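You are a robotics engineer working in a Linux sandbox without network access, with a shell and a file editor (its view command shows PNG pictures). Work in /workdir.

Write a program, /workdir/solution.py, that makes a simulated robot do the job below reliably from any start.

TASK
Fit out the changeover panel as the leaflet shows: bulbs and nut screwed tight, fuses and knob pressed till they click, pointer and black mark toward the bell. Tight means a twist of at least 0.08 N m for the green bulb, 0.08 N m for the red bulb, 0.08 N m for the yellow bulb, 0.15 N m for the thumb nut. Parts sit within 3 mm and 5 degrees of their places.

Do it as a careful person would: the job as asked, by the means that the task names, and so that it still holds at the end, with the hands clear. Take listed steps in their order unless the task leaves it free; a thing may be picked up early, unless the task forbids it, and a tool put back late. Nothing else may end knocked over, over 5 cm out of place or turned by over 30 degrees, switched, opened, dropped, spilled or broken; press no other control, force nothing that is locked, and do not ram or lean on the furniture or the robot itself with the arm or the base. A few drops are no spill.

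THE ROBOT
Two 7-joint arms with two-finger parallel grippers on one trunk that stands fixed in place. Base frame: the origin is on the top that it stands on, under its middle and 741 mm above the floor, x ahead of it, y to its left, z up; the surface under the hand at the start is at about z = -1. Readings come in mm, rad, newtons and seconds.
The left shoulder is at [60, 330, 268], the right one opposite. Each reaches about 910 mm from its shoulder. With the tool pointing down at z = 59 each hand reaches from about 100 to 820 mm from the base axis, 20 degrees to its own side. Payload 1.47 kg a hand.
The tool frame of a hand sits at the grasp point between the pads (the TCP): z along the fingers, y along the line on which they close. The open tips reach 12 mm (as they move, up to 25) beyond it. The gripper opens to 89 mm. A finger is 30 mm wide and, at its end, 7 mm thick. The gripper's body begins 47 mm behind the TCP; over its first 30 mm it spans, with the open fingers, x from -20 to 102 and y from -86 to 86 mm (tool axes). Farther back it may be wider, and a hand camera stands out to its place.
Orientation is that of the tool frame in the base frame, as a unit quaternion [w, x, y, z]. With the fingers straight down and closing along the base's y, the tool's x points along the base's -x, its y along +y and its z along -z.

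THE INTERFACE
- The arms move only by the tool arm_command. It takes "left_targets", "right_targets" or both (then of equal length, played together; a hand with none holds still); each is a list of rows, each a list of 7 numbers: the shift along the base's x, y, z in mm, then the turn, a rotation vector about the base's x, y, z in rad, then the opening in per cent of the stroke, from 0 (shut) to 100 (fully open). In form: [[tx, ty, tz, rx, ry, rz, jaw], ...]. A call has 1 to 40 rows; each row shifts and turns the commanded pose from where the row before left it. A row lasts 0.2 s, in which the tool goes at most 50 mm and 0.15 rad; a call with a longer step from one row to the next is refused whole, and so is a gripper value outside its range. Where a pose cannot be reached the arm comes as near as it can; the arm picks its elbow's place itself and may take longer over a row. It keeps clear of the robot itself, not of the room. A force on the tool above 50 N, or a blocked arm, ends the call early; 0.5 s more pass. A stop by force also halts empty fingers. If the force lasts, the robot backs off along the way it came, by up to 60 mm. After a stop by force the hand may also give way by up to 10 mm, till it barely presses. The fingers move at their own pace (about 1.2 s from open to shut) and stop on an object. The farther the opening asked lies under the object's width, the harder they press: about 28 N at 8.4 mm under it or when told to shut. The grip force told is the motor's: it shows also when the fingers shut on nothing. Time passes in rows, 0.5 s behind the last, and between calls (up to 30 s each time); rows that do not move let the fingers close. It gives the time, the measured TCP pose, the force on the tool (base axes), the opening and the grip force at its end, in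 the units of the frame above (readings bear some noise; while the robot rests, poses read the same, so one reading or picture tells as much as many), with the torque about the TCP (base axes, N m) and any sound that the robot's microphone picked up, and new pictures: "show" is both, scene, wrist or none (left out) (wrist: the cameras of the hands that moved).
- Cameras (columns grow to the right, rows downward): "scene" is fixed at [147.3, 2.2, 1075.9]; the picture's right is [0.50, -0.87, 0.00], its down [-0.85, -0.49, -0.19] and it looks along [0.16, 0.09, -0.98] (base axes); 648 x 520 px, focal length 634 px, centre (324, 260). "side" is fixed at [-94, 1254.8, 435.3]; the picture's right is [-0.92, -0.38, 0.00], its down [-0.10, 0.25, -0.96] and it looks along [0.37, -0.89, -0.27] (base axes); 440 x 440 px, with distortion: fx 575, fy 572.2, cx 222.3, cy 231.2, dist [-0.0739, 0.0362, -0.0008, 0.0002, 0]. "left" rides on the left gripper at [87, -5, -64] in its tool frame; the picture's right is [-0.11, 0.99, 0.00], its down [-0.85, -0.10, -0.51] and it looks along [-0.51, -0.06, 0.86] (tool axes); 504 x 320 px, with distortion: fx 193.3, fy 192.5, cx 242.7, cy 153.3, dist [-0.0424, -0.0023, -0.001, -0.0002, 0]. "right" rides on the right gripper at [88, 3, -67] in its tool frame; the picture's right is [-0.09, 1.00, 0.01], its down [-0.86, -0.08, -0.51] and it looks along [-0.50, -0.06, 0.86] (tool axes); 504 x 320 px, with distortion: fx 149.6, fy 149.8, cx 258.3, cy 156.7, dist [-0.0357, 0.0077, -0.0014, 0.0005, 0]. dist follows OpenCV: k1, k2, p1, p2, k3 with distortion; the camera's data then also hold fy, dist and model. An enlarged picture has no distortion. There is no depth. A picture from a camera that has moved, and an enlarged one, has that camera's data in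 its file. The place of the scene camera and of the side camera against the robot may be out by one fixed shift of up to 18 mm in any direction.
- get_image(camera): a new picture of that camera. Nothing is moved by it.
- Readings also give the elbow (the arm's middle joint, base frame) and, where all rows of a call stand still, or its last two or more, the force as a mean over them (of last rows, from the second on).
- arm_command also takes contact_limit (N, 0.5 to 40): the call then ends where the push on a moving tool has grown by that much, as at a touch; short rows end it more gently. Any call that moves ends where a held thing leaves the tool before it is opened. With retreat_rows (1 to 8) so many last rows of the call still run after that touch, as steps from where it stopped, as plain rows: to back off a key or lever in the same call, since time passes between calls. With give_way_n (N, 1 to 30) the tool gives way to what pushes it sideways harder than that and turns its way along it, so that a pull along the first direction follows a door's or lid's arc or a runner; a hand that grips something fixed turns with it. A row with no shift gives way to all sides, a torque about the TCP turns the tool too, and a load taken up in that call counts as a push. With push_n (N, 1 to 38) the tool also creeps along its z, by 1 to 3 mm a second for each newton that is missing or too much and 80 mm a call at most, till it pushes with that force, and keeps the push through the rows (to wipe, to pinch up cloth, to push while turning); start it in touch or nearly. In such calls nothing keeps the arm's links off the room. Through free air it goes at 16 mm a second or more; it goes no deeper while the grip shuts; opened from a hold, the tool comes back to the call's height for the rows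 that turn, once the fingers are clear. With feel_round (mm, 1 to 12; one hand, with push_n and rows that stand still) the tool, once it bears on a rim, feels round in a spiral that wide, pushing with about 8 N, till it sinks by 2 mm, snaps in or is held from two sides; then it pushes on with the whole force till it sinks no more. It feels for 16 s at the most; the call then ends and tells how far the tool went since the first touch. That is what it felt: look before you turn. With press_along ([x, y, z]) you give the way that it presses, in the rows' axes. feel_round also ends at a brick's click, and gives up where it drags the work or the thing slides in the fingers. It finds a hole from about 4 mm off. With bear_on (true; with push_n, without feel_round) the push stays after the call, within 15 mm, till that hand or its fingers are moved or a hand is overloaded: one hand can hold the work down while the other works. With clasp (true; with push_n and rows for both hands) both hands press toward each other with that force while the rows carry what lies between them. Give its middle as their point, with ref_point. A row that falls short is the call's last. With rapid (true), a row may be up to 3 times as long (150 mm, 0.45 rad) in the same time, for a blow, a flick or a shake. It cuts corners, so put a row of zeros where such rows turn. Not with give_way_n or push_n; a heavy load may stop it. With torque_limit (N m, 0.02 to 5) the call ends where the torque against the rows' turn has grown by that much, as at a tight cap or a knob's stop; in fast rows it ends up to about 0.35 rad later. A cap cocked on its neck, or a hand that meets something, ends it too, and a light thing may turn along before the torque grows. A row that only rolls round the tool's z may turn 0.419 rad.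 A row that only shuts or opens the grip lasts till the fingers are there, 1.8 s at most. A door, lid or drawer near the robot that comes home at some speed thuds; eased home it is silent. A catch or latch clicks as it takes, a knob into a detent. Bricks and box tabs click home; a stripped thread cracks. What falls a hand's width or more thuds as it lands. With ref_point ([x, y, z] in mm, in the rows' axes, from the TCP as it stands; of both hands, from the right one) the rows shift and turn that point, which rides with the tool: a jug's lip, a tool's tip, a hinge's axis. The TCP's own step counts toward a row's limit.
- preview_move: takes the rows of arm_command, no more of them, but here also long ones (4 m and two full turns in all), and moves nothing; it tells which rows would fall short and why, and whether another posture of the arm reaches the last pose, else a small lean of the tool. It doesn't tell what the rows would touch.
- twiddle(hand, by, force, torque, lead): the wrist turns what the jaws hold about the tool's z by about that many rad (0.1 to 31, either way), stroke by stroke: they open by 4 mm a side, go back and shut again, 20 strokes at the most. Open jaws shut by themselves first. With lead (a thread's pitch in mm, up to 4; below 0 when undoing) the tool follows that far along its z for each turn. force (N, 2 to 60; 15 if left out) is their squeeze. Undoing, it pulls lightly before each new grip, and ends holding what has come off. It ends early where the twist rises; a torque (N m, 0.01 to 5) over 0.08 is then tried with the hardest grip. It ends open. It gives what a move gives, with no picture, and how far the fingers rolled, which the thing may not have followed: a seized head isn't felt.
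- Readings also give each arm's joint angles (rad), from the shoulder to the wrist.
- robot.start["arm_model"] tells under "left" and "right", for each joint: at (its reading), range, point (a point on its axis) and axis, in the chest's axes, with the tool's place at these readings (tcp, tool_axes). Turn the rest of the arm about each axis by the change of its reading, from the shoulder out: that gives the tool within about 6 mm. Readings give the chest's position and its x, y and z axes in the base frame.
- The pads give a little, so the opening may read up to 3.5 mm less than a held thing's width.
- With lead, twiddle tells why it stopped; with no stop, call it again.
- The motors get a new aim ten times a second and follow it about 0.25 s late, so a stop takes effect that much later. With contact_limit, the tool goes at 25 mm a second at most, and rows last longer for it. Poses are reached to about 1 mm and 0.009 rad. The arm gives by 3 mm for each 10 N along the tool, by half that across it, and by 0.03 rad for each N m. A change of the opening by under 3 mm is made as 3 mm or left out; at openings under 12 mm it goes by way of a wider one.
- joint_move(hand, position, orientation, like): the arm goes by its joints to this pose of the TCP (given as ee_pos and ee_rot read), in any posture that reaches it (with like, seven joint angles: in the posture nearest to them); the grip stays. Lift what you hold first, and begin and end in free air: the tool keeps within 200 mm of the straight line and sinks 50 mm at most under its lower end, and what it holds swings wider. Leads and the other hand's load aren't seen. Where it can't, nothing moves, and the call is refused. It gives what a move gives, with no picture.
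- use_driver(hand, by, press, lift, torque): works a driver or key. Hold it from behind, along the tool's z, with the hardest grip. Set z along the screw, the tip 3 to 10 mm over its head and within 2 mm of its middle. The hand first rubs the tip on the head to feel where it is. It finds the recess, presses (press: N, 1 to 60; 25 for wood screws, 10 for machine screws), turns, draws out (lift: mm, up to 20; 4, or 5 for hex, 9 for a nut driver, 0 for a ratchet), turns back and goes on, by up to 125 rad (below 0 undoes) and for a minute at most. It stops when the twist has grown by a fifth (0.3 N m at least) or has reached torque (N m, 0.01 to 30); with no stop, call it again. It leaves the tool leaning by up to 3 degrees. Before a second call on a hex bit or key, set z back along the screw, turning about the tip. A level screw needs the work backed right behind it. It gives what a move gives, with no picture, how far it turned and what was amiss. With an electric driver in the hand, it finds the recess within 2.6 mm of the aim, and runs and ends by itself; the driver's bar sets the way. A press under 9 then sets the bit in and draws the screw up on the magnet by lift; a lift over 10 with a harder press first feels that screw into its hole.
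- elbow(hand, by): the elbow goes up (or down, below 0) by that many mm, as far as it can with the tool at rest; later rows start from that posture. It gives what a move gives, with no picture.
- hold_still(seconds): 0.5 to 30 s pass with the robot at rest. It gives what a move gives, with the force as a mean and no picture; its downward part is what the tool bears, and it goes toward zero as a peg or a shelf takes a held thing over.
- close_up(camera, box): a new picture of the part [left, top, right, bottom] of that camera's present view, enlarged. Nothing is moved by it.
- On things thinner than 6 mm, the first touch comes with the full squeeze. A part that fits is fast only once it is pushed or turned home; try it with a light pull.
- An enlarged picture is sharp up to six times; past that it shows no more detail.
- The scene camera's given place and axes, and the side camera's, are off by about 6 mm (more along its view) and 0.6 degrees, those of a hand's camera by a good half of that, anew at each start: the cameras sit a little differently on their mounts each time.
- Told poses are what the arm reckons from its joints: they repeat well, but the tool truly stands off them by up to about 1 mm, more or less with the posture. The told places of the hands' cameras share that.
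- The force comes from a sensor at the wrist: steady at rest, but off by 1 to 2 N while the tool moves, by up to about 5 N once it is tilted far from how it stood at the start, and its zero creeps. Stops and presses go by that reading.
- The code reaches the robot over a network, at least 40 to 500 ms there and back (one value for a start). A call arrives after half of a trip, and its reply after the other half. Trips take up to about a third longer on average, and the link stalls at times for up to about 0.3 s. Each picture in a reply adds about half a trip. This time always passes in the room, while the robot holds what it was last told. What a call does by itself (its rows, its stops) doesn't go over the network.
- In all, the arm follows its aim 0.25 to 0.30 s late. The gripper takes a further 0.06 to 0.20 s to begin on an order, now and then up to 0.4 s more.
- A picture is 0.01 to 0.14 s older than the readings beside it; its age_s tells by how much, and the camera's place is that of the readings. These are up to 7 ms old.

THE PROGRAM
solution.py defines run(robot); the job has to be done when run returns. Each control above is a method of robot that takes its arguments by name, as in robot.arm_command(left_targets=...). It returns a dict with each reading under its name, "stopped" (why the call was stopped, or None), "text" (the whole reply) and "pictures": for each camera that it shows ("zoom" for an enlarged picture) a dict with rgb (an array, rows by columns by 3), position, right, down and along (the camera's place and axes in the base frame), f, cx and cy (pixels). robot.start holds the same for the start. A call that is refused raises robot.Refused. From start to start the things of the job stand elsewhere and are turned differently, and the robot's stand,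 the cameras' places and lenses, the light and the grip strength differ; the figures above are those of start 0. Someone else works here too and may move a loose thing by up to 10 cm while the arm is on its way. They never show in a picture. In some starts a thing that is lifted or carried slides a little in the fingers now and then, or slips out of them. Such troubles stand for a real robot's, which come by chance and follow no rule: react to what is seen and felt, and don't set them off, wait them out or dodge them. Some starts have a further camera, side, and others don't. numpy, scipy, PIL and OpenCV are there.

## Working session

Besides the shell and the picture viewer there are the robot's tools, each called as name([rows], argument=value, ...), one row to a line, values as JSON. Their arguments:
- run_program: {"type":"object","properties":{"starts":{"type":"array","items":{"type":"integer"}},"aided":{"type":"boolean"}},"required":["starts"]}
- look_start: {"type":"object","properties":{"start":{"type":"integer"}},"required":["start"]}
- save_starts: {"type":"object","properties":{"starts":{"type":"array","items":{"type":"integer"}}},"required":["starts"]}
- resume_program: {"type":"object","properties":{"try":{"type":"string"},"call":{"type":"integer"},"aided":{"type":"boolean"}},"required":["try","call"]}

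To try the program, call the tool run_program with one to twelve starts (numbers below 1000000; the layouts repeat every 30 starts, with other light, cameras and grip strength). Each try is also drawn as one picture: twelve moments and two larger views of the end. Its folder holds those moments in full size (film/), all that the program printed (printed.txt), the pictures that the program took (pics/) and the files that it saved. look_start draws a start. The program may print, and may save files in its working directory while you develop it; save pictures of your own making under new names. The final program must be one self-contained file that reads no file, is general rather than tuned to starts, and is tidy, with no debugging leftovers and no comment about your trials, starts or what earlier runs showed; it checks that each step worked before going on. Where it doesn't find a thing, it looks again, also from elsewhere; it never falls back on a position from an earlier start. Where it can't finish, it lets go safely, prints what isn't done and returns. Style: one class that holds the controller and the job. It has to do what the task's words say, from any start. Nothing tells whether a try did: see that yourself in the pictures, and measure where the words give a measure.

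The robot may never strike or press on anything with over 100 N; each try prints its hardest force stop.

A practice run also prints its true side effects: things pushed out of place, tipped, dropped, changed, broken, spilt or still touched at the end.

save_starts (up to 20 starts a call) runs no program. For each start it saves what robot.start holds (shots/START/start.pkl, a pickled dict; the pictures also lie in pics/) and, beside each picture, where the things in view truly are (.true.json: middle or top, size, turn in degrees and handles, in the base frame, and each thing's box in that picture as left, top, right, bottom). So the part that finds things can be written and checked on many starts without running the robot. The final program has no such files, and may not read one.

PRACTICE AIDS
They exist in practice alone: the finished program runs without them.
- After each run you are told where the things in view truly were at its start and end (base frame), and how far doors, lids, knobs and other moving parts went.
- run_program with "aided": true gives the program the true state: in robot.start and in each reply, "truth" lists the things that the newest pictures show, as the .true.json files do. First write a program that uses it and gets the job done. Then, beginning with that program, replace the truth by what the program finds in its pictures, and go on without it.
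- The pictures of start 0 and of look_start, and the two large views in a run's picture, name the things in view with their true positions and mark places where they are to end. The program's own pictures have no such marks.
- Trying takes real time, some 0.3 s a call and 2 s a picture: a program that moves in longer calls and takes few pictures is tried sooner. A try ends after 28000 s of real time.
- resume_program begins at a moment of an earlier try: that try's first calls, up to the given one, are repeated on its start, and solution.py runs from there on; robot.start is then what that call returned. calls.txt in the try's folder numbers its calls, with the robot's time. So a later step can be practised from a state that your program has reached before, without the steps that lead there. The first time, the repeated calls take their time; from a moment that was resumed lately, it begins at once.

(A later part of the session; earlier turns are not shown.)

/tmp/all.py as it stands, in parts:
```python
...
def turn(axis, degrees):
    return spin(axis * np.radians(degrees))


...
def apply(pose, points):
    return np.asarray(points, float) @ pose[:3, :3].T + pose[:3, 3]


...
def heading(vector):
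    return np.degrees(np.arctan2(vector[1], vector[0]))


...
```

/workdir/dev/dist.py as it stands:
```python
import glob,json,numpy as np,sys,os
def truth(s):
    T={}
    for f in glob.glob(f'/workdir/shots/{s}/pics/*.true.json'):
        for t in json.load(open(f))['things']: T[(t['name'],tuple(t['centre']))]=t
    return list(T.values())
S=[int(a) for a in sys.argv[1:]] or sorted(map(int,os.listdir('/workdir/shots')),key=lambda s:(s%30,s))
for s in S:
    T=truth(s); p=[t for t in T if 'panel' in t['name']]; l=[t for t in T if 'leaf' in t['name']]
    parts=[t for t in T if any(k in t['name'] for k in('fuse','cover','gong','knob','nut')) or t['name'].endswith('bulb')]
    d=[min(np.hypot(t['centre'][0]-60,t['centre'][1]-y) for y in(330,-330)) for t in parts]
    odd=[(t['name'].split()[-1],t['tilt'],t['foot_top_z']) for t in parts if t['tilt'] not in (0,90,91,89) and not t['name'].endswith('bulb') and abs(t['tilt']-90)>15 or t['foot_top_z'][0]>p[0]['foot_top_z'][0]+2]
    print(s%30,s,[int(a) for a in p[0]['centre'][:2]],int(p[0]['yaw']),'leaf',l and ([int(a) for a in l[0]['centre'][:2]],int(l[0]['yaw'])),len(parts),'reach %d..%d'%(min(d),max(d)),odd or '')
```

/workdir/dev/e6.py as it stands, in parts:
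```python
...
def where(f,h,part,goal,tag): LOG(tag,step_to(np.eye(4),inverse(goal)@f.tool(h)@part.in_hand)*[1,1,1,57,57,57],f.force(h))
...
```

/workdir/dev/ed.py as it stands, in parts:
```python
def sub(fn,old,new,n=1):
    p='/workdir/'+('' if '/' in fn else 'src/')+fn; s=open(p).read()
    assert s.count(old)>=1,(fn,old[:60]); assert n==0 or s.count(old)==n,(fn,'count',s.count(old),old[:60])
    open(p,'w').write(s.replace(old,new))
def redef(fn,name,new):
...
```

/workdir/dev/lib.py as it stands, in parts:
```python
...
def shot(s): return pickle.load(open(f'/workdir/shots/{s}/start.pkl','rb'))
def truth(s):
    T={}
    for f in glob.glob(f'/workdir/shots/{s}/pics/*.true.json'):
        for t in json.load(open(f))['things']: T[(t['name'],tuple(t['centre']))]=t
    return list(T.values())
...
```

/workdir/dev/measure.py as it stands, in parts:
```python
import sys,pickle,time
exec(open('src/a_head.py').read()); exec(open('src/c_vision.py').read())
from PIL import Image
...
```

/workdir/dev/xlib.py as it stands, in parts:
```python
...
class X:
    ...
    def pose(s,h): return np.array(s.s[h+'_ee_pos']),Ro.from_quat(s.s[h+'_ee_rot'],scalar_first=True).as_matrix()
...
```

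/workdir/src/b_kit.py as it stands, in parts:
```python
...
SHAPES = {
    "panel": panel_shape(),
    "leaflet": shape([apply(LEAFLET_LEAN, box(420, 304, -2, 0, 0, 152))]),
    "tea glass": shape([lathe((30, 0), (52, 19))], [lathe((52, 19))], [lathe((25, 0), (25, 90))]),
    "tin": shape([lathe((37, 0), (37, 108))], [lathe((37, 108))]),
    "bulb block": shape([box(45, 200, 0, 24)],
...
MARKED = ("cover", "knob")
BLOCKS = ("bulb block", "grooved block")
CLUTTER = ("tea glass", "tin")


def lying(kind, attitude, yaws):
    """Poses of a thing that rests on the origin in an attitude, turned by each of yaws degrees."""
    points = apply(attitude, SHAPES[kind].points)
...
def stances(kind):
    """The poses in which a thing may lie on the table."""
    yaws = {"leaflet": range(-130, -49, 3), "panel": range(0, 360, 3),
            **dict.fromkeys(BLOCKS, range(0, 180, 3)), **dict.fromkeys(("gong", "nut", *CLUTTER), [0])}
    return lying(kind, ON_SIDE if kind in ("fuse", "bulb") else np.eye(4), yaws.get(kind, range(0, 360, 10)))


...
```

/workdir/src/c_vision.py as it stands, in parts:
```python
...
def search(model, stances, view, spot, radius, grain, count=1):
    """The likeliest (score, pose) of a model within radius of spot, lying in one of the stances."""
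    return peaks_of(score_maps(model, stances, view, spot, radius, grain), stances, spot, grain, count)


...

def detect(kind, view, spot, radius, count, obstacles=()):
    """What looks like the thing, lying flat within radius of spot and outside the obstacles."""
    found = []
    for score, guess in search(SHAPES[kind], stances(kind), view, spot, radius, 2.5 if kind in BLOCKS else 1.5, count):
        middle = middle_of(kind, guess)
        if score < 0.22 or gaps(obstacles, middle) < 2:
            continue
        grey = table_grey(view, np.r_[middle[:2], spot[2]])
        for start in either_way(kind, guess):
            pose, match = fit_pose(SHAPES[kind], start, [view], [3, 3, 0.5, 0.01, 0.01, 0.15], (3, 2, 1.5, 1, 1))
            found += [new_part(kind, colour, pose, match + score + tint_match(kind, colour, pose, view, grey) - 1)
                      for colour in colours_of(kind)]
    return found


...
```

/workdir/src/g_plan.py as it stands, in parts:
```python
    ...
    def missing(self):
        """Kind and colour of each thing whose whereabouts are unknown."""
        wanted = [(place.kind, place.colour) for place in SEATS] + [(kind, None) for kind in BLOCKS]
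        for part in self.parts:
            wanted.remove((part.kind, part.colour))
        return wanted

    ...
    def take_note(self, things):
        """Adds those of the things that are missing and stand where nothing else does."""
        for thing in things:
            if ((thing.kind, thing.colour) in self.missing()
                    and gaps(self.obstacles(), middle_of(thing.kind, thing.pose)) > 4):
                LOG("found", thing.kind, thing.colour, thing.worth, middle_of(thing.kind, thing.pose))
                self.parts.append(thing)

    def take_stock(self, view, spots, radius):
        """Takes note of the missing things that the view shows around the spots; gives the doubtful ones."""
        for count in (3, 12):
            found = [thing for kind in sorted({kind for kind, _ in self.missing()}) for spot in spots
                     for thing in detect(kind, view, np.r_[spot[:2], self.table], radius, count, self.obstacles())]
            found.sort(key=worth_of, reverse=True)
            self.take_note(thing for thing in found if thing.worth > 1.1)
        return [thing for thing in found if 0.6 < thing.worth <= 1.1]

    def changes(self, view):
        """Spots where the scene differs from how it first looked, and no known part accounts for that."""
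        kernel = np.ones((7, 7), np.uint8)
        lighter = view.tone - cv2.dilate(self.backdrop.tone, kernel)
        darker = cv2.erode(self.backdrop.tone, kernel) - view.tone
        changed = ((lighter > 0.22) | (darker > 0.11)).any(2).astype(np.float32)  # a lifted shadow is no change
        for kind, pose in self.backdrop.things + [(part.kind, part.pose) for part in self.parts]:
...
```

```bash
cd /workdir && cat src/d_arm.py src/e_motion.py; cat dev/dbg.py dev/main.py dev/ed.py build.sh
```

```text
# ---------------------------------------------------------------- arms and hands

STROKE = 88.8
# Balls that fill the right arm's links, which the left arm mirrors:
# (joints before the link, x, y, z from the shoulder at zero angles, radius).
LINK_BALLS = np.array([
    (0, 0, 0, -230, 50), (0, 0, 0, -175, 48), (0, 0, 0, -120, 48), (1, 0, 0, -60, 50),
    (1, 0, 0, 0, 52), (1, 0, 40, 0, 50),
    (2, 0, 80, 0, 50), (2, 0, 80, 55, 45), (2, 0, 50, 110, 48), (2, 0, 0, 135, 48), (2, 0, 0, 185, 46),
    (3, 15, 0, 240, 48), (3, 52, 0, 293, 50), (3, 52, -35, 293, 46),
    (4, 52, -75, 293, 44), (4, 20, -80, 330, 40), (4, -20, -65, 370, 46), (4, -25, 0, 385, 48),
    (4, -25, 0, 435, 44),
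    (5, -25, -5, 485, 46), (5, -25, -50, 530, 38), (5, -25, -68, 585, 36), (5, -25, -62, 635, 42),
    (6, -25, -15, 635, 44), (6, -25, 30, 635, 44), (6, -63, 0, 635, 44), (6, -101, 0, 625, 46),
    (6, -101, 0, 665, 44), (6, -101, 0, 710, 44)], float)


def tip_reach(opening):
    """How far the fingertips stand beyond the TCP; their links swing them forward as they shut."""
    return np.sqrt(55.0 ** 2 - (35.5 - (STROKE - opening) / 2) ** 2) - 30.0


def make_arm(model, chest):
    """An arm's joint axes and tool pose at zero angles, in the base frame."""
    tool = shift(*model["tcp"])
    tool[:3, :3] = Rotation.from_matrix(np.transpose(model["tool_axes"])).as_matrix()
    axes = np.array(model["axis"]) @ chest[:3, :3].T
    arm = SimpleNamespace(axes=axes / norm(axes)[:, None], points=apply(chest, model["point"]),
                          tool=chest @ tool, limits=np.array(model["range"]).T)
    links = link_poses(arm, -np.array([model["at"]]))[0]
    arm.axes = np.einsum("kij,kj->ki", links[:7, :3, :3], arm.axes)
    arm.points = np.array([apply(link, point) for link, point in zip(links, arm.points)])
    arm.tool = links[7] @ arm.tool
    arm.shoulder = arm.points[1]
    arm.side = np.sign(arm.shoulder[1])
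    arm.balls = arm.shoulder + LINK_BALLS[:, 1:4] * [1, -arm.side, 1]
    return arm


def link_poses(arm, angles):
    """For each row of joint angles, how each of the eight links has moved from zero angles."""
    poses = np.tile(np.eye(4), (len(angles), 8, 1, 1))
    for joint, (axis, point) in enumerate(zip(arm.axes, arm.points)):
        cross = np.cross(np.eye(3), axis)
        angle = angles[:, joint, None, None]
        move = poses[:, 0].copy()
        move[:, :3, :3] += np.sin(angle) * cross + (1 - np.cos(angle)) * (cross @ cross)
        move[:, :3, 3] = point - move[:, :3, :3] @ point
        poses[:, joint + 1] = poses[:, joint] @ move
    return poses


def tool_poses(arm, angles):
    return link_poses(arm, np.atleast_2d(angles))[:, 7] @ arm.tool


def link_centres(arm, angles):
    links = link_poses(arm, np.atleast_2d(angles))[:, LINK_BALLS[:, 0].astype(int)]
    return np.einsum("nbij,bj->nbi", links[..., :3, :3], arm.balls) + links[..., :3, 3]


def solve_joints(arm, goals, seeds, rounds=30):
    """Joint angles near the seeds that put the tool at the goal poses, and which of them do."""
    angles = np.array(seeds, float)
    ease = np.array([1, 1, 0.3, 1, 1, 1, 1])
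    for _ in range(rounds):
        links = link_poses(arm, angles)
        tool = links[:, 7] @ arm.tool
        twist = Rotation.from_matrix(goals[:, :3, :3] @ tool[:, :3, :3].transpose(0, 2, 1)).as_rotvec()
        error = np.c_[(goals[:, :3, 3] - tool[:, :3, 3]) / 300, twist]
        axes = np.einsum("nkij,kj->nki", links[:, :7, :3, :3], arm.axes)
        pivots = np.einsum("nkij,kj->nki", links[:, :7, :3, :3], arm.points) + links[:, :7, :3, 3]
        rates = np.concatenate([np.cross(axes, tool[:, None, :3, 3] - pivots) / 300, axes], 2)
        eased = rates * ease[:, None]
        step = (eased @ np.linalg.solve(rates.transpose(0, 2, 1) @ eased + 0.002 * np.eye(6),
                                        error[..., None]))[..., 0]
        angles += step * np.minimum(1, 0.4 / (np.abs(step).max(1, keepdims=True) + 1e-9))
        angles[:, :6] = np.clip(angles[:, :6], arm.limits[0, :6] + 0.08, arm.limits[1, :6] - 0.08)
    angles[:, 6] = (angles[:, 6] + np.pi) % (2 * np.pi) - np.pi
    return angles, (norm(error) < 0.002) & (np.abs(angles[:, 6]) < arm.limits[1, 6] - 0.15)


def seed_joints(arm, goals, swing):
    """Postures to start solving from: toward the wrist's goal, the elbow swung outward."""
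    wrist = goals[:, :3, 3] - 247 * goals[:, :3, 2] - arm.shoulder
    seeds = np.tile([0, 0, -swing, 2.3, 0, 1.0, 0], (len(goals), 1))
    seeds[:, 0] = -arm.side * np.arctan2(wrist[:, 1], wrist[:, 0]) + swing
    seeds[:, 1] = (norm(wrist[:, :2]) - 480) / 280
    return seeds


def straight_legs(arm, start, goal):
    """Postures up to the goal, so close together that the tool swings and sinks little between them."""
    track = tool_poses(arm, np.linspace(start, goal, 21))[:, :3, 3]
    swing = norm(track - np.linspace(track[0], track[-1], 21)).max()
    if swing < 120 and track[:, 2].min() > min(track[0, 2], track[-1, 2]) - 25:
        return [goal]
    return straight_legs(arm, start, (start + goal) / 2) + straight_legs(arm, (start + goal) / 2, goal)


def shortest_way(arm, postures, is_free, climb):
    """The shortest chain of free legs from the first posture to the second, where height counts climb times."""
    tools = tool_poses(arm, postures)[:, :3, 3] * [1, 1, climb]
    lengths = 1 + norm(postures[:, None] - postures) + norm(tools[:, None] - tools) / 150
    is_open = {}
    for _ in range(800):
        onward, chain = dijkstra(lengths, indices=1, return_predecessors=True)[1], [0]
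        while onward[chain[-1]] > 0:
            chain.append(onward[chain[-1]])
        for a, b in zip(chain, chain[1:]):
            if (a, b) not in is_open:
                count = 3 + int(np.abs(postures[b] - postures[a]).max() / 0.03)
                is_open[a, b] = is_free(np.linspace(postures[a], postures[b], count)).all()
            if not is_open[a, b]:
                lengths[a, b] = lengths[b, a] = np.inf
                break
        else:
            return list(postures[chain]) if chain[1:] else []
    return []


def hand_balls(opening):
    """Balls (x, y, z, radius in the tool frame) that fill a hand; all but the fingers' are generous."""
    tip, gap = tip_reach(opening), opening / 2
    finger = [(x, gap + y, tip, 0) for x in (-15, 15) for y in (0, 6)]
    finger += [(x, gap + 3.5, tip - z, 3.5) for x in (-11.5, -4, 4, 11.5) for z in (3.5, 10)]
    finger += [(x, gap + 5.5, tip - z, 6) for x in (-9, 0, 9) for z in (18, 28)]
    finger += [(x, gap + 10, tip - 43, 11) for x in (-6, 6)]
    finger += [(0, gap + 22, tip - 57, 17), (0, gap + 28, tip - 74, 19)]
    side = np.array(finger + [(0, 30, -66, 25), (0, 22, -95, 34), (0, 14, -130, 43), (-52, 12, -110, 28)])
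    middle = [(0, 0, -66, 24), (0, 0, -170, 50), (96, 0, -74, 25), (70, 0, -97, 15), (50, 0, -115, 15)]
    return np.vstack([side, side * [1, -1, 1, 1], middle])


def hand_screens(opening):
    """Convex solids (tool frame) of a hand that its own camera cannot see through."""
    tip, gap = tip_reach(opening), opening / 2
    pad = box(32, 8, tip - 40, tip + 1, 0, gap + 4.6)
    link = np.vstack([box(20, 12, tip - 10, tip - 10, 0, gap + 7), box(34, 24, tip - 40, tip - 40, 0, gap + 13),
                      box(36, gap + 32, tip - 80, tip - 62, 0, gap / 2 + 28)])
    return [pad, pad * [1, -1, 1], link, link * [1, -1, 1], box(50, 108, -150, -44)]


def pinches(way, attitude):
    """Tool poses of one attitude that pinch a grip's face, in the grip's frame, and the cost of each."""
    face = way.face @ attitude[:3, :3]
    aside, deep = (grid.reshape(-1, 1) for grid in np.mgrid[-12:12.1:1.5, 4:34:1.0])
    across, tip = face[:, 0].mean() + aside, face[:, 2].min() + deep

    def inside(points):
        return np.minimum(15 - np.abs(points[:, 0] - across), tip - points[:, 2])

    firmness = np.clip(inside(face) / 4, 0, 1).mean(1)
    usable = (firmness > 0.05) & (tip[:, 0] < face[:, 2].max() + 8)
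    if way.avoid is not None:
        usable &= inside(way.avoid @ attitude[:3, :3]).max(1) < -1.2
    poses = np.tile(attitude, (len(tip), 1, 1))
    poses[:, :3, 3] = apply(attitude, np.c_[across, 0 * tip, tip - tip_reach(way.width)])
    return poses[usable], way.cost + 0.01 * np.abs(aside[usable, 0]) - 0.6 * np.log(firmness[usable])


# ---------------------------------------------------------------- obstacles

def obstacle(pose, points):
    """The upright box around points, or the cylinder where they are a round body."""
    low, high = points.min(0), points.max(0)
    half = (high - low) / 2
    is_round = norm((points - low - half)[:, :2]).max() < 1.01 * half[:2].min()
    return inverse(pose @ shift(*(low + half))), half, is_round


def gaps(obstacles, points, far=150):
    """Distance from each point to the nearest obstacle, up to far; below zero inside one."""
    nearest = np.full(points.shape[:-1], float(far))
    flat = points.reshape(-1, 3)
    middle = flat.mean(0)
    extent = norm(flat - middle).max()
    for into, half, is_round in obstacles:
        if norm(np.maximum(np.abs(apply(into, middle)) - half, 0)) > extent + far:
            continue
        local = apply(into, points)
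        over = np.abs(local) - half
        if is_round:
            over[..., 0], over[..., 1] = norm(local[..., :2]) - half[0], -1e3
        nearest = np.minimum(nearest, norm(np.maximum(over, 0)) + np.minimum(over.max(-1), 0))
    return nearest


def carried(poses, points):
    """The points (rows) as each of the poses places them."""
    return np.einsum("nij,bj->nbi", poses[:, :3, :3], points[:, :3]) + poses[:, None, :3, 3]


def tip_room(poses, opening, obstacles):
    """How far the fingers' ends stay from the obstacles at each pose."""
    balls = hand_balls(opening)
    balls = balls[balls[:, 3] < 7]
    return (gaps(obstacles, carried(poses, balls), 15) - balls[:, 3]).min(1)


FEET = np.array([(60, 330, 0), (60, -330, 0)])
TRUNK = [obstacle(np.eye(4), lathe((53, 0), (53, 80))),
         obstacle(np.eye(4), box(194, 60, 75, 110, -12)),
         obstacle(shift(0, 0, 100) @ turn(Y, -14), box(60, 50, 0, 660)),
         obstacle(np.eye(4), box(170, 200, 700, 870, -120)),
         *(obstacle(shift(*foot), lathe((65, -15), (65, 22))) for foot in FEET)]


def guard_room(poses, opening):
    """How much nearer to an arm's foot the robot would let the hand come, at each pose."""
    tip, gap = tip_reach(opening), opening / 2
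    side = np.array([(7, gap + 2, tip - 11, 23), (-9, gap + 2, tip - 9, 20), (0, gap + 27, tip - 69, 23),
                     (0, 49, -48, 25), (-42, 11, -89, 24), (101, 8, -77, 16), (0, 14, -130, 40), (0, 0, -175, 45)])
    hand = np.vstack([side, side * [1, -1, 1, 1]])
    foot = np.array([(17, 0, 63, 60), (-28, 0, 65, 61), (15, 0, 135, 50), (-9, 0, 142, 57), (7, 0, 189, 54)])
    spans = norm(carried(poses, hand)[:, :, None, None] - FEET[:, None] - foot[:, :3])
    return ((spans - foot[:, 3]).min((2, 3)) - hand[:, 3]).min(1)


def beside_foot(poses):
    """Which poses lie close to the foot of an arm or of the mast."""
    return norm(poses[..., None, :2, 3] - np.vstack([FEET, 0 * Z])[:, :2]).min(-1) < 150


def above(poses, height):
    """Tool poses lifted by height; beside a foot they also draw back the way that the hand leans."""
    lifted = raised(poses, height)
    lifted[..., :2, 3] -= height * beside_foot(poses)[..., None] * poses[..., :2, 2]
    return lifted


def guard_cost(poses, opening):
    """Grows steeply as the way down to each pose nears what the robot allows beside an arm's foot."""
    room = np.min([guard_room(above(poses, height), opening) for height in (0, 20, 50)], 0)
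    return 4 * np.exp(-room / 3)


# ---------------------------------------------------------------- the controller and the job

HANDS = ("left", "right")
PARKED = np.array([-2.85, 0.15, 1.75, 2.13, -0.15, 1.08, -1.8])  # hand, elbow and shoulder all turned outward
HOVER = 70.0
TRIES = 8
GIVE = 0.3  # mm by which the arm yields sideways to each newton
FINE = (4, 3, 2, 1.5, 1, 0.7)


def cost_of(choice):
    return choice.cost


def has_clicked(part):
    """Whether the last sound since a part came into its place was that of its catch taking."""
    return part.sounds[-1:] in (["snap"], ["click"])


class Fitter:
    """Drives both arms, keeps track of where things lie, and fits the parts one after another."""

    def __init__(self, robot):
        self.robot = robot
        self.state = robot.start
        self.table = 0.0
        self.fixtures = {}
        self.parts = []
        self.held = dict.fromkeys(HANDS)
        self.last_seen = self.backdrop = self.unsearched = self.in_shadow = None
        self.leads, self.doubtful, self.bound_for, self.failed_at = [], [], [], []
        self.jaws = {hand: self.width(hand) for hand in HANDS}
        self.aims = {hand: self.tool(hand) for hand in HANDS}
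        self.sounds = []
        self.setbacks = 0
        self.chance = np.random.default_rng(0)
        chest = shift(*self.state["chest position"])
        self.arms = {hand: make_arm(self.state["arm_model"][hand], chest) for hand in HANDS}
        self.lenses = {name: self.state["pictures"].get(name) or robot.get_image(camera=name)["pictures"][name]
                       for name in (*HANDS, "scene")}
        self.mounts = {name: inverse(self.carrier(name)) @ camera_pose(lens)
                       for name, lens in self.lenses.items()}

    # ------------------------------------------------------------ readings

    def tool(self, hand):
        pose = shift(*self.state[hand + "_ee_pos"])
        pose[:3, :3] = Rotation.from_quat(np.roll(self.state[hand + "_ee_rot"], -1)).as_matrix()
        return pose

    def carrier(self, camera):
        return self.tool(camera) if camera in HANDS else np.eye(4)

    def joints(self, hand):
        return np.array(self.state[hand + "_joint angles"])

    def width(self, hand):
        return self.state[hand + "_grip_width"]

    def force(self, hand):
        return np.array(self.state[hand + "_force"])

    def record(self, hand, reply, aim):
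        """Keeps a move's readings, the sounds heard in it and the pose that the hand is now told to hold."""
        self.state = dict(reply, stopped=reply["stopped"] or " ".join(re.findall("out of reach", reply["text"])))
        self.sounds += re.findall("snap|click|pop", " ".join(re.findall("heard:.*", reply["text"])))
        is_off = aim is None or norm(step_to(aim, self.tool(hand)) * [1, 1, 1, 100, 100, 100]) > 2
        self.aims[hand] = self.tool(hand) if is_off and (aim is None or self.state["stopped"]) else aim

    # ------------------------------------------------------------ clearances and postures

    def things(self, ignore=()):
        """What stands low on the table, but for the parts in the hands and those to ignore."""
        ignore = [id(part) for part in (*ignore, *self.held.values())]
        things = [(part.kind, part.pose) for part in self.parts if id(part) not in ignore]
< truncated lines 314-328 >
...ening, obstacles, load=None):
        """How far the hand, with the load's balls, stays from table and obstacles at each pose."""
        balls = hand_balls(opening) if load is None else np.vstack([hand_balls(opening), load])
        centres = carried(poses, balls)
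        return (np.minimum(gaps(obstacles, centres), centres[..., 2] - self.table) - balls[:, 3]).min(1)

    def arm_balls(self, hand, angles, opening):
        """Centres, radii and link numbers of the larger balls of an arm and its hand."""
        balls = hand_balls(opening)
        balls = balls[balls[:, 3] > 5]
        centres = np.concatenate([link_centres(self.arms[hand], angles),
                                  carried(tool_poses(self.arms[hand], angles), balls)], 1)
        return centres, np.r_[LINK_BALLS[:, 4], balls[:, 3]], np.r_[LINK_BALLS[:, 0], [7] * len(balls)]

    def arm_room(self, hand, angles, opening, other_angles=PARKED):
        """How far the arm stays from the room, from itself and from the other arm in each posture."""
        centres, radii, links = self.arm_balls(hand, angles, opening)
        other = self.arm_balls(HANDS[hand == "left"], other_angles, STROKE)[0]

        def apart(mine, theirs, their_centres):
            spans = norm(centres[:, mine, None] - their_centres[:, None, theirs])
            return (spans - radii[mine, None] - radii[theirs]).min((1, 2))

        swung = (links > 1) & (links < 7)
        free = np.minimum(gaps(self.tall(), centres[:, swung]), centres[:, swung, 2] - self.table - 65)
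        return np.min([(free - radii[swung]).min(1) - 5,
                       apart((links > 4) & (links < 7), links < 3, centres) - 26,
                       apart(links == 7, links < 3, centres) - 22,
                       apart(links == 7, (links > 2) & (links < 6), centres) + 10,
                       apart(links > 2, radii > 20, other) - 20], 0)

    def postures(self, hand, poses, opening, lift=0.0, leeway=0.0):
        """For each pose, the best posture lift above it from which it is reached, and its cost."""
        arm, swings = self.arms[hand], (0.0, 0.8, -0.8)
        goals = np.concatenate([poses] * len(swings))
        low, fits = solve_joints(arm, goals, np.vstack([seed_joints(arm, poses, swing) for swing in swings]))
        high, also = solve_joints(arm, above(goals, lift), low, rounds=8)
        fits &= also & (np.abs(high - low).max(1) < 0.8)
        guard = guard_cost(goals, opening)
        fits &= guard < 8 + 4 * leeway
        cost = np.full(len(goals), np.inf)
        if fits.any():
            room = np.minimum(self.arm_room(hand, low[fits], opening), self.arm_room(hand, high[fits], opening))
            slack = np.minimum(low[fits] - arm.limits[0], arm.limits[1] - low[fits])
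            cost[fits] = (np.where(room > -4 - leeway, np.exp(-room / 20) - np.minimum(room, 0), np.inf)
                          + guard[fits] + np.exp(-slack / 0.2).sum(1) + 0.1 * (low[fits][:, [2, 4]] ** 2).sum(1)
                          + 0.5 * np.exp(-(low[fits, 5] / 0.3) ** 2))
        wrists = goals[:, :3, 3] - 200 * goals[:, :3, 2]
        cost += 2 * ((wrists[:, 0] < 0) & (np.abs(wrists[:, 1]) < FEET[0, 1]))  # the way past the mast is narrow
        for pose in self.failed_at:
            cost += 1.5 * np.exp(-np.square((goals - pose)[:, :3] / [0.4, 0.4, 0.4, 20]).sum((1, 2)))
        best = cost.reshape(len(swings), -1).argmin(0) * len(poses) + np.arange(len(poses))
        return high[best], cost[best]

    def load_balls(self, hand):
        part = self.held[hand]
        if part is None:
            return None
        points = SHAPES[part.kind].points
        points = apply(part.in_hand, points[::max(1, len(points) // 40) | 1])
        return np.c_[points, np.full(len(points), 2.0)]

    def route(self, hand, goal):
        """Postures to pass through, the goal last, so that the arm touches nothing; none if there is no way."""
        arm, ends, opening = self.arms[hand], np.array([self.joints(hand), goal]), self.width(hand)
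        things = [*self.things(), obstacle(shift(0, 0, self.table), box(3000, 3000, -50, 30))]
        load, other = self.load_balls(hand), self.joints(HANDS[hand == "left"])

        def rooms(angles):
            poses = tool_poses(arm, angles)
            return np.c_[self.hand_room(poses, opening, things, load),
                         self.hand_room(poses, opening, self.tall(), load),
                         guard_room(poses, opening), self.arm_room(hand, angles, opening, other)]

        def is_free(angles, at_ends=rooms(ends)):
            """Which postures have ample room; only near an end of the way may it be as tight as it is there."""
            away = np.maximum(norm(angles[:, None] - ends) - 0.15, 0)[..., None]
            needed = np.minimum((at_ends - 3 + away * [40, 30, 10, 10]).min(1), [25, 20, 10, 10])
            return (rooms(angles) > needed).all(1)

        line = np.linspace(*ends, 5)
        lifted = [solve_joints(arm, raised(tool_poses(arm, line), height), line, rounds=8)[0]
                  for height in (40, 80, 140, 220)]
        scatter = line + self.chance.normal(size=(80, 5, 7)) * np.linspace(0.1, 0.9, 80)[:, None, None]
        stops = np.clip(np.vstack([*lifted, *scatter]), arm.limits[0] + 0.1, arm.limits[1] - 0.1)
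        way = shortest_way(arm, np.vstack([ends, stops[is_free(stops)]]), is_free, 1 if load is None else 4)
        return [posture for leg in zip(way, way[1:]) for posture in straight_legs(arm, *leg)]

    # ------------------------------------------------------------ moving

    def rows(self, hand, steps, **options):
        """Moves the tool by steps. With options it goes straight down, and the readings tell how far."""
        jaw = min(100.0, 100 * self.jaws[hand] / STROKE)
        targets = [[*map(float, step), jaw] for step in steps]
        reply = self.robot.arm_command(**{hand + "_targets": targets}, **options)
        aim = nudged(self.aims[hand], np.sum(steps, 0))
        if options:
            aim[2, 3] = reply[hand + "_ee_pos"][2]
        self.record(hand, reply, None if "feel_round" in options else aim)

    def set_jaws(self, hand, opening):
        self.jaws[hand] = max(0.0, float(opening))
        self.rows(hand, np.zeros((2, 6)))

    def glide(self, hand, goal, pace=25.0, **options):
        """Moves the tool straight to a pose at up to pace mm a row; says whether nothing stopped it."""
        step = step_to(self.aims[hand], goal)
        count = int(min(39, max(norm(step[:3]) / pace, norm(step[3:]) / 0.1) + 1))
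        self.rows(hand, [step / count] * count + [0 * step], **options)
        return not self.state["stopped"]

    def lift(self, hand, height, pace=25.0):
        self.glide(hand, above(self.aims[hand], height), pace)

    def push(self, hand, force, unloaded, count=6, **options):
        """Bears straight down with a force, giving way to what the force has gained sideways over unloaded."""
        steps = np.zeros((count, 6))
        aside = (self.force(hand) - unloaded)[:2]
        if norm(aside) > 1 and not options:
            steps[0, :2] = GIVE * aside
        self.rows(hand, steps, push_n=force, press_along=[0, 0, -1], **options)

    def park(self):
        if not all(self.travel(hand, PARKED) for hand in HANDS):
            raise RuntimeError("an arm finds no free way aside")

    def hover(self, hand, pose):
        """Brings the tool over a pose, in a posture from which it can go straight down to it."""
        self.bound_for = [pose]
        postures, costs = self.postures(hand, pose[None], self.width(hand), HOVER, leeway=4)
        if costs[0] == np.inf or not self.travel(hand, postures[0]):
            raise RuntimeError("the " + hand + " arm finds no free way there")

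    def swing(self, hand, start, goal, splits=3):
        """Makes one move by the joints; where the robot refuses it whole, in halves."""
        pose = tool_poses(self.arms[hand], goal)[0]
        quaternion = np.roll(Rotation.from_matrix(pose[:3, :3]).as_quat(), 1)
        try:
            self.record(hand, self.robot.joint_move(hand=hand, position=pose[:3, 3].tolist(),
                                                    orientation=quaternion.tolist(), like=goal.tolist()), pose)
        except self.robot.Refused:
            if not splits:
                raise
            self.swing(hand, start, (start + goal) / 2, splits - 1)
            self.swing(hand, (start + goal) / 2, goal, splits - 1)
        if self.state["stopped"]:
            raise RuntimeError(self.state["stopped"])

    def travel(self, hand, goal):
        """Goes by the joints to a posture, after the other arm has made way; says whether there was a way."""
        if goal is not PARKED:
            self.travel(HANDS[hand == "left"], PARKED)
        if np.abs(self.joints(hand) - goal).max() < (0.2 if goal is PARKED else 0.002):
            return True
        way = self.route(hand, goal)
        LOG("way", hand, tool_poses(self.arms[hand], np.reshape(way, (-1, 7)))[:, :3, 3].round().astype(int).tolist())
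        for posture in way:
            self.swing(hand, self.joints(hand), posture)
        self.rows(hand, np.zeros((1, 6)))
        return bool(way)


import pickle,time,traceback
from PIL import Image
np.set_printoptions(precision=2,suppress=True,linewidth=220)
_LOG=open('log.txt','w'); _F=[None]
def LOG(*a):
    t=_F[0].state['time'] if _F[0] else 0
    print(f'[{t:.0f} c{_N[0]}]',*[f'{x:.2f}' if isinstance(x,(float,np.floating)) else x for x in a],file=_LOG,flush=True)
_N=[0]; KEEP=True
def extra(r): return [re.sub(r': the force on the tool changed by as much as was asked; the commanded pose now lies on the row.s line, as far along as the tool got','',l) for l in r['text'].split('\n') if not l.startswith(('left_','right_','chest','time')) and 'joints allow' not in l and 'stops so far' not in l]
class Spy:
    def __init__(s,r): s._r=r; s.start=r.start; s.Refused=r.Refused
    def __getattr__(s,n):
        fn=getattr(s._r,n)
        def call(**k):
            if time.time()-_T0>CAP_REAL or (_F[0] and _F[0].state['time']>CAP_SIM): raise Cap()
            _N[0]+=1
            try: r=fn(**k)
            except s.Refused as e: _N[0]-=1; LOG('REFUSED',n,str(e)[:300]); raise
            if n not in('close_up','get_image','preview_move'):
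                h=k.get('hand') or ('left' if 'left_targets' in k else 'right')
                o={a:b for a,b in k.items() if a not in('hand','left_targets','right_targets','position','orientation','like','press_along')}
                if extra(r) or o: LOG('   >',n,h,o,r[h+'_ee_pos'],'F',r[h+'_force'],'T',r[h+'_ft_torque'],'w',r[h+'_grip_width'],r[h+'_finger_force'],extra(r))
            return r
        return call
def tpose(t):
    k={'porcelain fuse':'fuse','switch cover':'cover','bell gong':'gong','pointer knob':'knob','thumb nut':'nut','changeover panel':'panel'}.get(t['name'],'bulb' if t['name'].endswith('bulb') else t['name'])
    return k,np.array(t['centre'])
def DRAW(name,view,*things):
    im=cv2.resize(view.rgb.astype(np.uint8),None,fx=1.5,fy=1.5,interpolation=cv2.INTER_CUBIC)
    for kind,pose in things:
        for p in outline(SHAPES[kind],inverse(view.pose)@pose,view,5).pixels: cv2.circle(im,tuple(int(round(16*(1.5*a+.25))) for a in p),10,(255,0,255),-1,cv2.LINE_AA,4)
    Image.fromarray(im).save(f'v{_N[0]:04d}_{name}.jpg',quality=85)
    if KEEP: pickle.dump((view.rgb.astype(np.uint8),view.pose,view.f,view.centre,view.screens,things),open(f'w{_N[0]:04d}_{name}.pkl','wb'))
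def SAVE(f):
    pickle.dump({k:v for k,v in vars(f).items() if k not in('robot','state','prepare','attempt','backdrop','travel')},open(f'st{_N[0]}.pkl','wb')); LOG('SAVED',_N[0])
def LOAD(robot,fn):
    f=Fitter.__new__(Fitter); vars(f).update(pickle.load(open(fn,'rb'))); f.robot=Spy(robot); f.state=robot.start; _F[0]=f; _N[0]=int(re.findall(r'st(\d+)\.pkl',fn)[0]); return f
import threading,os
CAP_REAL,CAP_SIM,DROP=4000,3000,0
_T0=time.time()
def _kill(): LOG('WATCHDOG'); os._exit(0)
_W=threading.Timer(CAP_REAL+120,_kill); _W.daemon=True; _W.start()
class Cap(BaseException): pass
def dropper(f,prob):
    rng=np.random.default_rng(int(f.lenses['scene']['rgb'].sum())); done=set(); travel=f.travel; fit=f.attempt; cur=[None]
    def fit2(pl): cur[0]=id(pl); return fit(pl)
    def travel2(h,goal):
        if f.held[h] is not None and cur[0] not in done:
            done.add(cur[0])
            if rng.random()<prob*(.3 if f.held[h].kind=='fuse' else 1):
                R=f.route(h,goal); k=rng.integers(len(R))
                for q in R[:k]: f.swing(h,f.joints(h),q)
                a=f.joints(h); f.swing(h,a,a+rng.uniform(.1,.95)*(R[k]-a))
                d=(tool_poses(f.arms[h],R[k])[0]-f.tool(h))[:3,3]; d=d/norm(d)*min(35,norm(d)/3); d[2]=max(d[2],0)
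                f.jaws[h]=STROKE; LOG('DROP',f.held[h].kind,f.tool(h)[:3,3]); f.rows(h,[np.r_[d,0,0,0]]*3+[np.zeros(6)]*4); f.set_jaws(h,0); f.lift(h,10)
                raise RuntimeError('test drop')
        return travel(h,goal)
    f.travel=travel2; f.attempt=fit2
def run(robot):
    t0=time.time(); c0=time.process_time()
    try:
        if robot.start['time']>1:
            fn=open('/workdir/dev/resume.txt').read().strip(); f=LOAD(robot,fn)
            for p in f.parts:
                if p.seat: p.seat=[s for s in SEATS if np.allclose(s.poses[0],p.seat.poses[0])][0]
            import glob
            rgb,pose,ff,c,sc,th=pickle.load(open(sorted(glob.glob(os.path.dirname(fn)+'/w*survey.pkl'))[0],'rb')); f.backdrop=make_view(dict(rgb=rgb,f=ff,cx=c[0]+.5,cy=c[1]+.5),pose); f.backdrop.things=list(th)
            DRAW('survey',f.backdrop,*th)
            f.prepare=lambda:None; fit=f.attempt; done=[id(p.seat) for p in f.parts]; f.attempt=lambda pl:id(pl) in done or fit(pl)
        else: f=Fitter(Spy(robot)); _F[0]=f
        if DROP: dropper(f,DROP)
        f.work()
    except (Exception,Cap): LOG(traceback.format_exc()); print('CRASH',traceback.format_exc().strip().split('\n')[-1])
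    LOG('END real',time.time()-t0,'cpu',time.process_time()-c0,os.getcwd())
def sub(fn,old,new,n=1):
    p='/workdir/'+('' if '/' in fn else 'src/')+fn; s=open(p).read()
    assert s.count(old)>=1,(fn,old[:60]); assert n==0 or s.count(old)==n,(fn,'count',s.count(old),old[:60])
    open(p,'w').write(s.replace(old,new))
def redef(fn,name,new):
    "replace a function or method (up to the next blank line followed by a line of <= its indentation)"
    import re
    p='/workdir/'+('' if '/' in fn else 'src/')+fn; L=open(p).read().split('\n')
    i=[k for k,l in enumerate(L) if re.match(r'(    )?def '+name+r'\(',l)]; assert len(i)==1,(name,i); i=i[0]
    ind=len(L[i])-len(L[i].lstrip()); j=i+1
    while j<len(L) and (not L[j].strip() or len(L[j])-len(L[j].lstrip())>ind): j+=1
    if new:
        while not L[j-1].strip(): j-=1
    L[i:j]=new.strip('\n').split('\n') if new else []
    open(p,'w').write('\n'.join(L))
#!/bin/bash
cd /workdir; cat src/*.py "$@" > solution.py; python3 -m py_compile solution.py
```

```bash
cd /workdir; python3 dev/dist.py | awk '{k=$1" "$3$4$5; if(k==p){printf " +%s",$2}else{printf "\n%s",$0}; p=k}'; sed -n 75,95p src/e_motion.py
```

```text
0 0 [299, 65] -85 leaf ([624, 162], -87) 10 reach 128..448  +30 +60
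1 1 [373, -145] -80 leaf ([693, -96], -84) 10 reach 156..551  +31 +61
2 2 [273, -43] -81 leaf ([631, -9], -81) 10 reach 127..510  +32 +62
3 3 [296, 135] -95 leaf ([624, 98], -93) 10 reach 114..494  +33 +63
4 4 [357, -85] -72 leaf ([656, -45], -82) 10 reach 109..430  +34 +64
5 5 [298, 62] -104 leaf ([649, 69], -92) 10 reach 165..523  +35 +65
6 6 [343, -205] -80 leaf ([660, -141], -81) 10 reach 114..553 
6 36 [289, 192] -80 leaf ([607, 255], -81) 10 reach 102..506  +66
7 7 [309, -61] -77 leaf ([638, 44], -79) 10 reach 157..515  +37 +67
8 8 [313, -180] -85 leaf ([645, -199], -81) 10 reach 138..517  +38 +68
9 9 [348, -39] -92 leaf ([657, -46], -91) 10 reach 150..546  +39
9 69 [356, 61] -92 leaf ([665, 54], -91) 10 reach 136..517 
10 10 [330, -192] -94 leaf ([647, -270], -97) 10 reach 125..611  +40 +70
11 11 [382, -142] -77 leaf ([650, -101], -86) 10 reach 149..427  +41 +71
12 12 [305, -141] -86 leaf ([636, -104], -85) 10 reach 133..531  +42 +72
13 13 [410, -176] -82 leaf ([659, -101], -83) 10 reach 146..551  +43 +73
14 14 [280, -109] 19 leaf ([603, -110], -82) 10 reach 139..450  +44 +74
15 15 [321, -26] -98 leaf ([599, -108], -96) 10 reach 123..451 
15 45 [321, -25] -98 leaf ([599, -108], -96) 10 reach 123..451  +75
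16 16 [387, -117] -77 leaf ([640, -99], -75) 10 reach 161..444 [('fuse', 70, [-10.0, 23.0])] +46 +76
17 17 [382, -198] -80 leaf ([683, -58], -77) 10 reach 126..543  +47 +77
18 18 [297, 38] -103 leaf ([637, -25], -104) 10 reach 99..517 
18 48 [346, 232] -103 leaf ([686, 168], -104) 10 reach 253..605 
18 78 [297, 38] -103 leaf ([637, -25], -104) 10 reach 99..517  +108
18 138 [346, 232] -103 leaf ([686, 169], -104) 10 reach 253..605 
19 19 [334, -44] -93 leaf ([656, -53], -90) 10 reach 111..533  +49
19 79 [328, -144] -93 leaf ([650, -153], -90) 10 reach 156..526 
20 20 [335, -55] -75 leaf ([647, -80], -75) 10 reach 183..436 
21 21 [419, -221] 99 leaf ([640, -26], -80) 10 reach 160..588 
22 22 [278, 182] -99 leaf ([649, 206], -93) 10 reach 86..479 
23 23 [325, -123] -90 leaf ([611, -117], -87) 10 reach 151..511 
24 24 [618, -900] -147 leaf [] 10 reach 407..1241 
24 54 [246, -128] -12 leaf ([538, -221], -105) 10 reach 133..495  +84 +114
25 25 [385, -133] -75 leaf ([642, -14], -70) 10 reach 192..468 
26 26 [271, -114] -81 leaf ([587, -84], -77) 10 reach 101..449 
27 27 [360, 213] -22 leaf ([660, 73], -100) 10 reach 128..597 
28 28 [238, -66] -174 leaf ([628, -59], -84) 10 reach 99..450 [('fuse', 0, [-2.0, 34.0])] +58
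29 29 [338, -81] -95 leaf ([676, -42], -97) 10 reach 122..550         ignore = [id(part) for part in (*ignore, *self.held.values())]
        things = [(part.kind, part.pose) for part in self.parts if id(part) not in ignore]
        things += [(kind, pose) for kind, pose in self.fixtures.items() if kind != "leaflet"]
        return [obstacle(pose, solid) for kind, pose in things for solid in SHAPES[kind].solids]

    def obstacles(self, ignore=()):
        return self.things(ignore) + self.tall()

    def tall(self):
        """The trunk, the leaflet and the wall behind it."""
        leaflet = self.fixtures.get("leaflet")
        if leaflet is None:
            return [*TRUNK, obstacle(np.eye(4), box(400, 1000, 0, 270, 790))]
        return [*TRUNK, obstacle(leaflet @ LEAFLET_LEAN, box(432, 316, -80, 4, 0, 152)),
                obstacle(leaflet, box(3000, 400, 0, 2000, 0, 320))]

    def hand_room(self, poses, opening, obstacles, load=None):
        """How far the hand, with the load's balls, stays from table and obstacles at each pose."""
        balls = hand_balls(opening) if load is None else np.vstack([hand_balls(opening), load])
        centres = carried(poses, balls)
        return (np.minimum(gaps(obstacles, centres), centres[..., 2] - self.table) - balls[:, 3]).min(1)
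```

save_starts(starts=[144,174,204,234,264,294,324,354,384,414,88,118,148,178,50,51,52,53,55,56])

```text
shots/144: start.pkl, pics/000_scene.true.json, pics/000_right.true.json, pics/000_left.true.json, pics/000_side.true.json
shots/174: start.pkl, pics/000_scene.true.json, pics/000_right.true.json, pics/000_left.true.json, pics/000_side.true.json
shots/204: start.pkl, pics/000_scene.true.json, pics/000_right.true.json, pics/000_left.true.json, pics/000_side.true.json
shots/234: start.pkl, pics/000_scene.true.json, pics/000_right.true.json, pics/000_left.true.json, pics/000_side.true.json
shots/264: start.pkl, pics/000_scene.true.json, pics/000_right.true.json, pics/000_left.true.json, pics/000_side.true.json
shots/294: start.pkl, pics/000_scene.true.json, pics/000_right.true.json, pics/000_left.true.json, pics/000_side.true.json
shots/324: start.pkl, pics/000_scene.true.json, pics/000_right.true.json, pics/000_left.true.json, pics/000_side.true.json
shots/354: start.pkl, pics/000_scene.true.json, pics/000_right.true.json, pics/000_left.true.json, pics/000_side.true.json
shots/384: start.pkl, pics/000_scene.true.json, pics/000_right.true.json, pics/000_left.true.json, pics/000_side.true.json
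shots/414: start.pkl, pics/000_scene.true.json, pics/000_right.true.json, pics/000_left.true.json, pics/000_side.true.json
shots/88: start.pkl, pics/000_scene.true.json, pics/000_right.true.json, pics/000_left.true.json, pics/000_side.true.json
shots/118: start.pkl, pics/000_scene.true.json, pics/000_right.true.json, pics/000_left.true.json, pics/000_side.true.json
shots/148: start.pkl, pics/000_scene.true.json, pics/000_right.true.json, pics/000_left.true.json, pics/000_side.true.json
shots/178: start.pkl, pics/000_scene.true.json, pics/000_right.true.json, pics/000_left.true.json, pics/000_side.true.json
shots/50: start.pkl, pics/000_scene.true.json, pics/000_right.true.json, pics/000_left.true.json, pics/000_side.true.json
shots/51: start.pkl, pics/000_scene.true.json, pics/000_right.true.json, pics/000_left.true.json, pics/000_side.true.json
shots/52: start.pkl, pics/000_scene.true.json, pics/000_right.true.json, pics/000_left.true.json, pics/000_side.true.json
shots/53: start.pkl, pics/000_scene.true.json, pics/000_right.true.json, pics/000_left.true.json, pics/000_side.true.json
shots/55: start.pkl, pics/000_scene.true.json, pics/000_right.true.json, pics/000_left.true.json, pics/000_side.true.json
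shots/56: start.pkl, pics/000_scene.true.json, pics/000_right.true.json, pics/000_left.true.json, pics/000_side.true.json
```

save_starts(starts=[57,59,80,81,82,83,85,86,87,89,110,111,112,113,115,116,117,119,900001,900028])

```text
shots/57: start.pkl, pics/000_scene.true.json, pics/000_right.true.json, pics/000_left.true.json, pics/000_side.true.json
shots/59: start.pkl, pics/000_scene.true.json, pics/000_right.true.json, pics/000_left.true.json, pics/000_side.true.json
shots/80: start.pkl, pics/000_scene.true.json, pics/000_right.true.json, pics/000_left.true.json, pics/000_side.true.json
shots/81: start.pkl, pics/000_scene.true.json, pics/000_right.true.json, pics/000_left.true.json, pics/000_side.true.json
shots/82: start.pkl, pics/000_scene.true.json, pics/000_right.true.json, pics/000_left.true.json, pics/000_side.true.json
shots/83: start.pkl, pics/000_scene.true.json, pics/000_right.true.json, pics/000_left.true.json, pics/000_side.true.json
shots/85: start.pkl, pics/000_scene.true.json, pics/000_right.true.json, pics/000_left.true.json, pics/000_side.true.json
shots/86: start.pkl, pics/000_scene.true.json, pics/000_right.true.json, pics/000_left.true.json, pics/000_side.true.json
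shots/87: start.pkl, pics/000_scene.true.json, pics/000_right.true.json, pics/000_left.true.json, pics/000_side.true.json
shots/89: start.pkl, pics/000_scene.true.json, pics/000_right.true.json, pics/000_left.true.json, pics/000_side.true.json
shots/110: start.pkl, pics/000_scene.true.json, pics/000_right.true.json, pics/000_left.true.json, pics/000_side.true.json
shots/111: start.pkl, pics/000_scene.true.json, pics/000_right.true.json, pics/000_left.true.json, pics/000_side.true.json
shots/112: start.pkl, pics/000_scene.true.json, pics/000_right.true.json, pics/000_left.true.json, pics/000_side.true.json
shots/113: start.pkl, pics/000_scene.true.json, pics/000_right.true.json, pics/000_left.true.json, pics/000_side.true.json
shots/115: start.pkl, pics/000_scene.true.json, pics/000_right.true.json, pics/000_left.true.json, pics/000_side.true.json
shots/116: start.pkl, pics/000_scene.true.json, pics/000_right.true.json, pics/000_left.true.json, pics/000_side.true.json
shots/117: start.pkl, pics/000_scene.true.json, pics/000_right.true.json, pics/000_left.true.json, pics/000_side.true.json
shots/119: start.pkl, pics/000_scene.true.json, pics/000_right.true.json, pics/000_left.true.json, pics/000_side.true.json
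shots/900001: start.pkl, pics/000_scene.true.json, pics/000_right.true.json, pics/000_left.true.json, pics/000_side.true.json
shots/900028: start.pkl, pics/000_scene.true.json, pics/000_right.true.json, pics/000_left.true.json, pics/000_side.true.json
```

```bash
cd /workdir && python3 dev/dist.py | awk '$1>=20 || $2>1000 {k=$1" "$3$4$5; if(k==p){printf " +%s",$2}else{printf "\n%s",$0}; p=k}'
```

```text
1 900001 [373, -145] -80 leaf ([693, -96], -84) 10 reach 156..551 
20 20 [335, -55] -75 leaf ([647, -80], -75) 10 reach 183..436  +50
20 80 [304, 92] -75 leaf ([616, 67], -75) 10 reach 98..406 
20 110 [335, -55] -75 leaf ([647, -80], -75) 10 reach 183..436 
21 21 [419, -221] 99 leaf ([640, -26], -80) 10 reach 160..588  +51 +81 +111
22 22 [278, 182] -99 leaf ([649, 206], -93) 10 reach 86..479  +52 +82 +112
23 23 [325, -123] -90 leaf ([611, -117], -87) 10 reach 151..511  +53 +83 +113
24 24 [618, -900] -147 leaf [] 10 reach 407..1241 
24 54 [246, -128] -12 leaf ([538, -221], -105) 10 reach 133..495  +84 +114 +144
24 174 [618, -900] -147 leaf [] 10 reach 407..1241 
24 204 [246, -128] -12 leaf ([538, -221], -105) 10 reach 133..495 
24 234 [618, -900] -147 leaf [] 10 reach 407..1241  +264 +294 +324 +354 +384 +414
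25 25 [385, -133] -75 leaf ([642, -14], -70) 10 reach 192..468  +55 +85 +115
26 26 [271, -114] -81 leaf ([587, -84], -77) 10 reach 101..449  +56 +86 +116
27 27 [360, 213] -22 leaf ([660, 73], -100) 10 reach 128..597 
27 57 [704, -969] -157 leaf [] 10 reach 506..1291 
27 87 [360, 213] -22 leaf ([660, 73], -100) 10 reach 128..597 
27 117 [312, 19] -22 leaf ([612, -121], -100) 10 reach 115..545 
28 28 [238, -66] -174 leaf ([628, -59], -84) 10 reach 99..450 [('fuse', 0, [-2.0, 34.0])] +58 +88 +118 +148 +178 +900028
29 29 [338, -81] -95 leaf ([676, -42], -97) 10 reach 122..550  +59 +89 +119
```

```bash
cd /workdir && cp -r src /tmp/src_v1 && cp -r src dev/src_v1 && python3 - <<'E'
exec(open('dev/ed.py').read())
sub('b_kit.py','''BLOCKS = ("bulb block", "grooved block")
CLUTTER = ("tea glass", "tin")
''','''CLUTTER = ("tea glass", "tin")
# For each block, the kind of part that may stand in it, and where.
BLOCKS = {"bulb block": ("bulb", [(0, y, 8.8) for y in (-68, 0, 68)]),
          "grooved block": ("fuse", [(0, y, 7) for y in range(-99, 100, 9)])}
''')
sub('c_vision.py','''def detect(kind, view, spot, radius, count, obstacles=()):
    """What looks like the thing, lying flat within radius of spot and outside the obstacles."""
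    found = []
    for score, guess in search(SHAPES[kind], stances(kind), view, spot, radius, 2.5 if kind in BLOCKS else 1.5, count):''','''def detect(kind, poses, view, spot, radius, count, obstacles):
    """What looks like the thing in one of the poses, within radius of spot and outside the obstacles."""
    found = []
    for score, guess in search(SHAPES[kind], poses, view, spot, radius, 2.5 if kind in BLOCKS else 1.5, count):''')
redef('g_plan.py','take_stock','''
    def take_stock(self, view, spots, radius):
        """Takes note of the missing things that show around the spots or in the blocks; gives the doubtful ones."""
        for count in (3, 12):
            kinds, obstacles = sorted({kind for kind, _ in self.missing()}), self.obstacles()
            found = [thing for kind in kinds for spot in spots for thing in
                     detect(kind, stances(kind), view, np.r_[spot[:2], self.table], radius, count, obstacles)]
            for block in (part for part in self.parts if part.kind in BLOCKS):
                (kind, berths), upright = BLOCKS[block.kind], [turn(Z, heading(block.pose[:, 0]))]
                found += [thing for berth in apply(block.pose, berths) if kind in kinds
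                          for thing in detect(kind, upright, view, berth, 5, 1, obstacles)]
            found.sort(key=worth_of, reverse=True)
            self.take_note(thing for thing in found if thing.worth > 1.1)
        return [thing for thing in found if 0.6 < thing.worth <= 1.1]
''')
E
cat > /tmp/a.py <<'E'
exec(open('/workdir/dev/lib.py').read())
import os
R=[]
for s in sorted(map(int,os.listdir('/workdir/shots'))):
    p=shot(s)['pictures']['scene']; T=truth(s); tp=[t for t in T if 'panel' in t['name']][0]
    e=np.array(p['position']); a=np.array(p['along']); hit=e-a*e[2]/a[2]
    R.append((s,*(hit[:2]-tp['centre'][:2]),*hit[:2]))
R=np.array(R); print(R[:,1:3].min(0),R[:,1:3].max(0)); print(R[np.argsort(-np.abs(R[:,1:3]).max(1))[:6]]); n=R[R[:,4]>-600]; print(n[:,3:].min(0),n[:,3:].max(0))
E
python3 /tmp/a.py; ls runs/*/w*survey.pkl | wc -l; du -sh runs; df -h . | tail -1
```

```text
[-200.44  -46.28] [138.31 193.37]
[[  81.   -200.44   93.36  218.56 -127.64]
 [ 111.   -198.43   99.48  220.57 -121.52]
 [ 112.    -48.7   193.37  229.3   375.37]
 [  73.   -188.66   46.89  221.34 -129.11]
 [  21.   -179.79  102.31  239.21 -118.69]
 [  51.   -166.73  104.15  252.27 -116.85]]
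[ 129.19 -204.4 ] [421.61 375.37]
406
16G	runs
/dev/vda        252G   18G   64G  22% /
```

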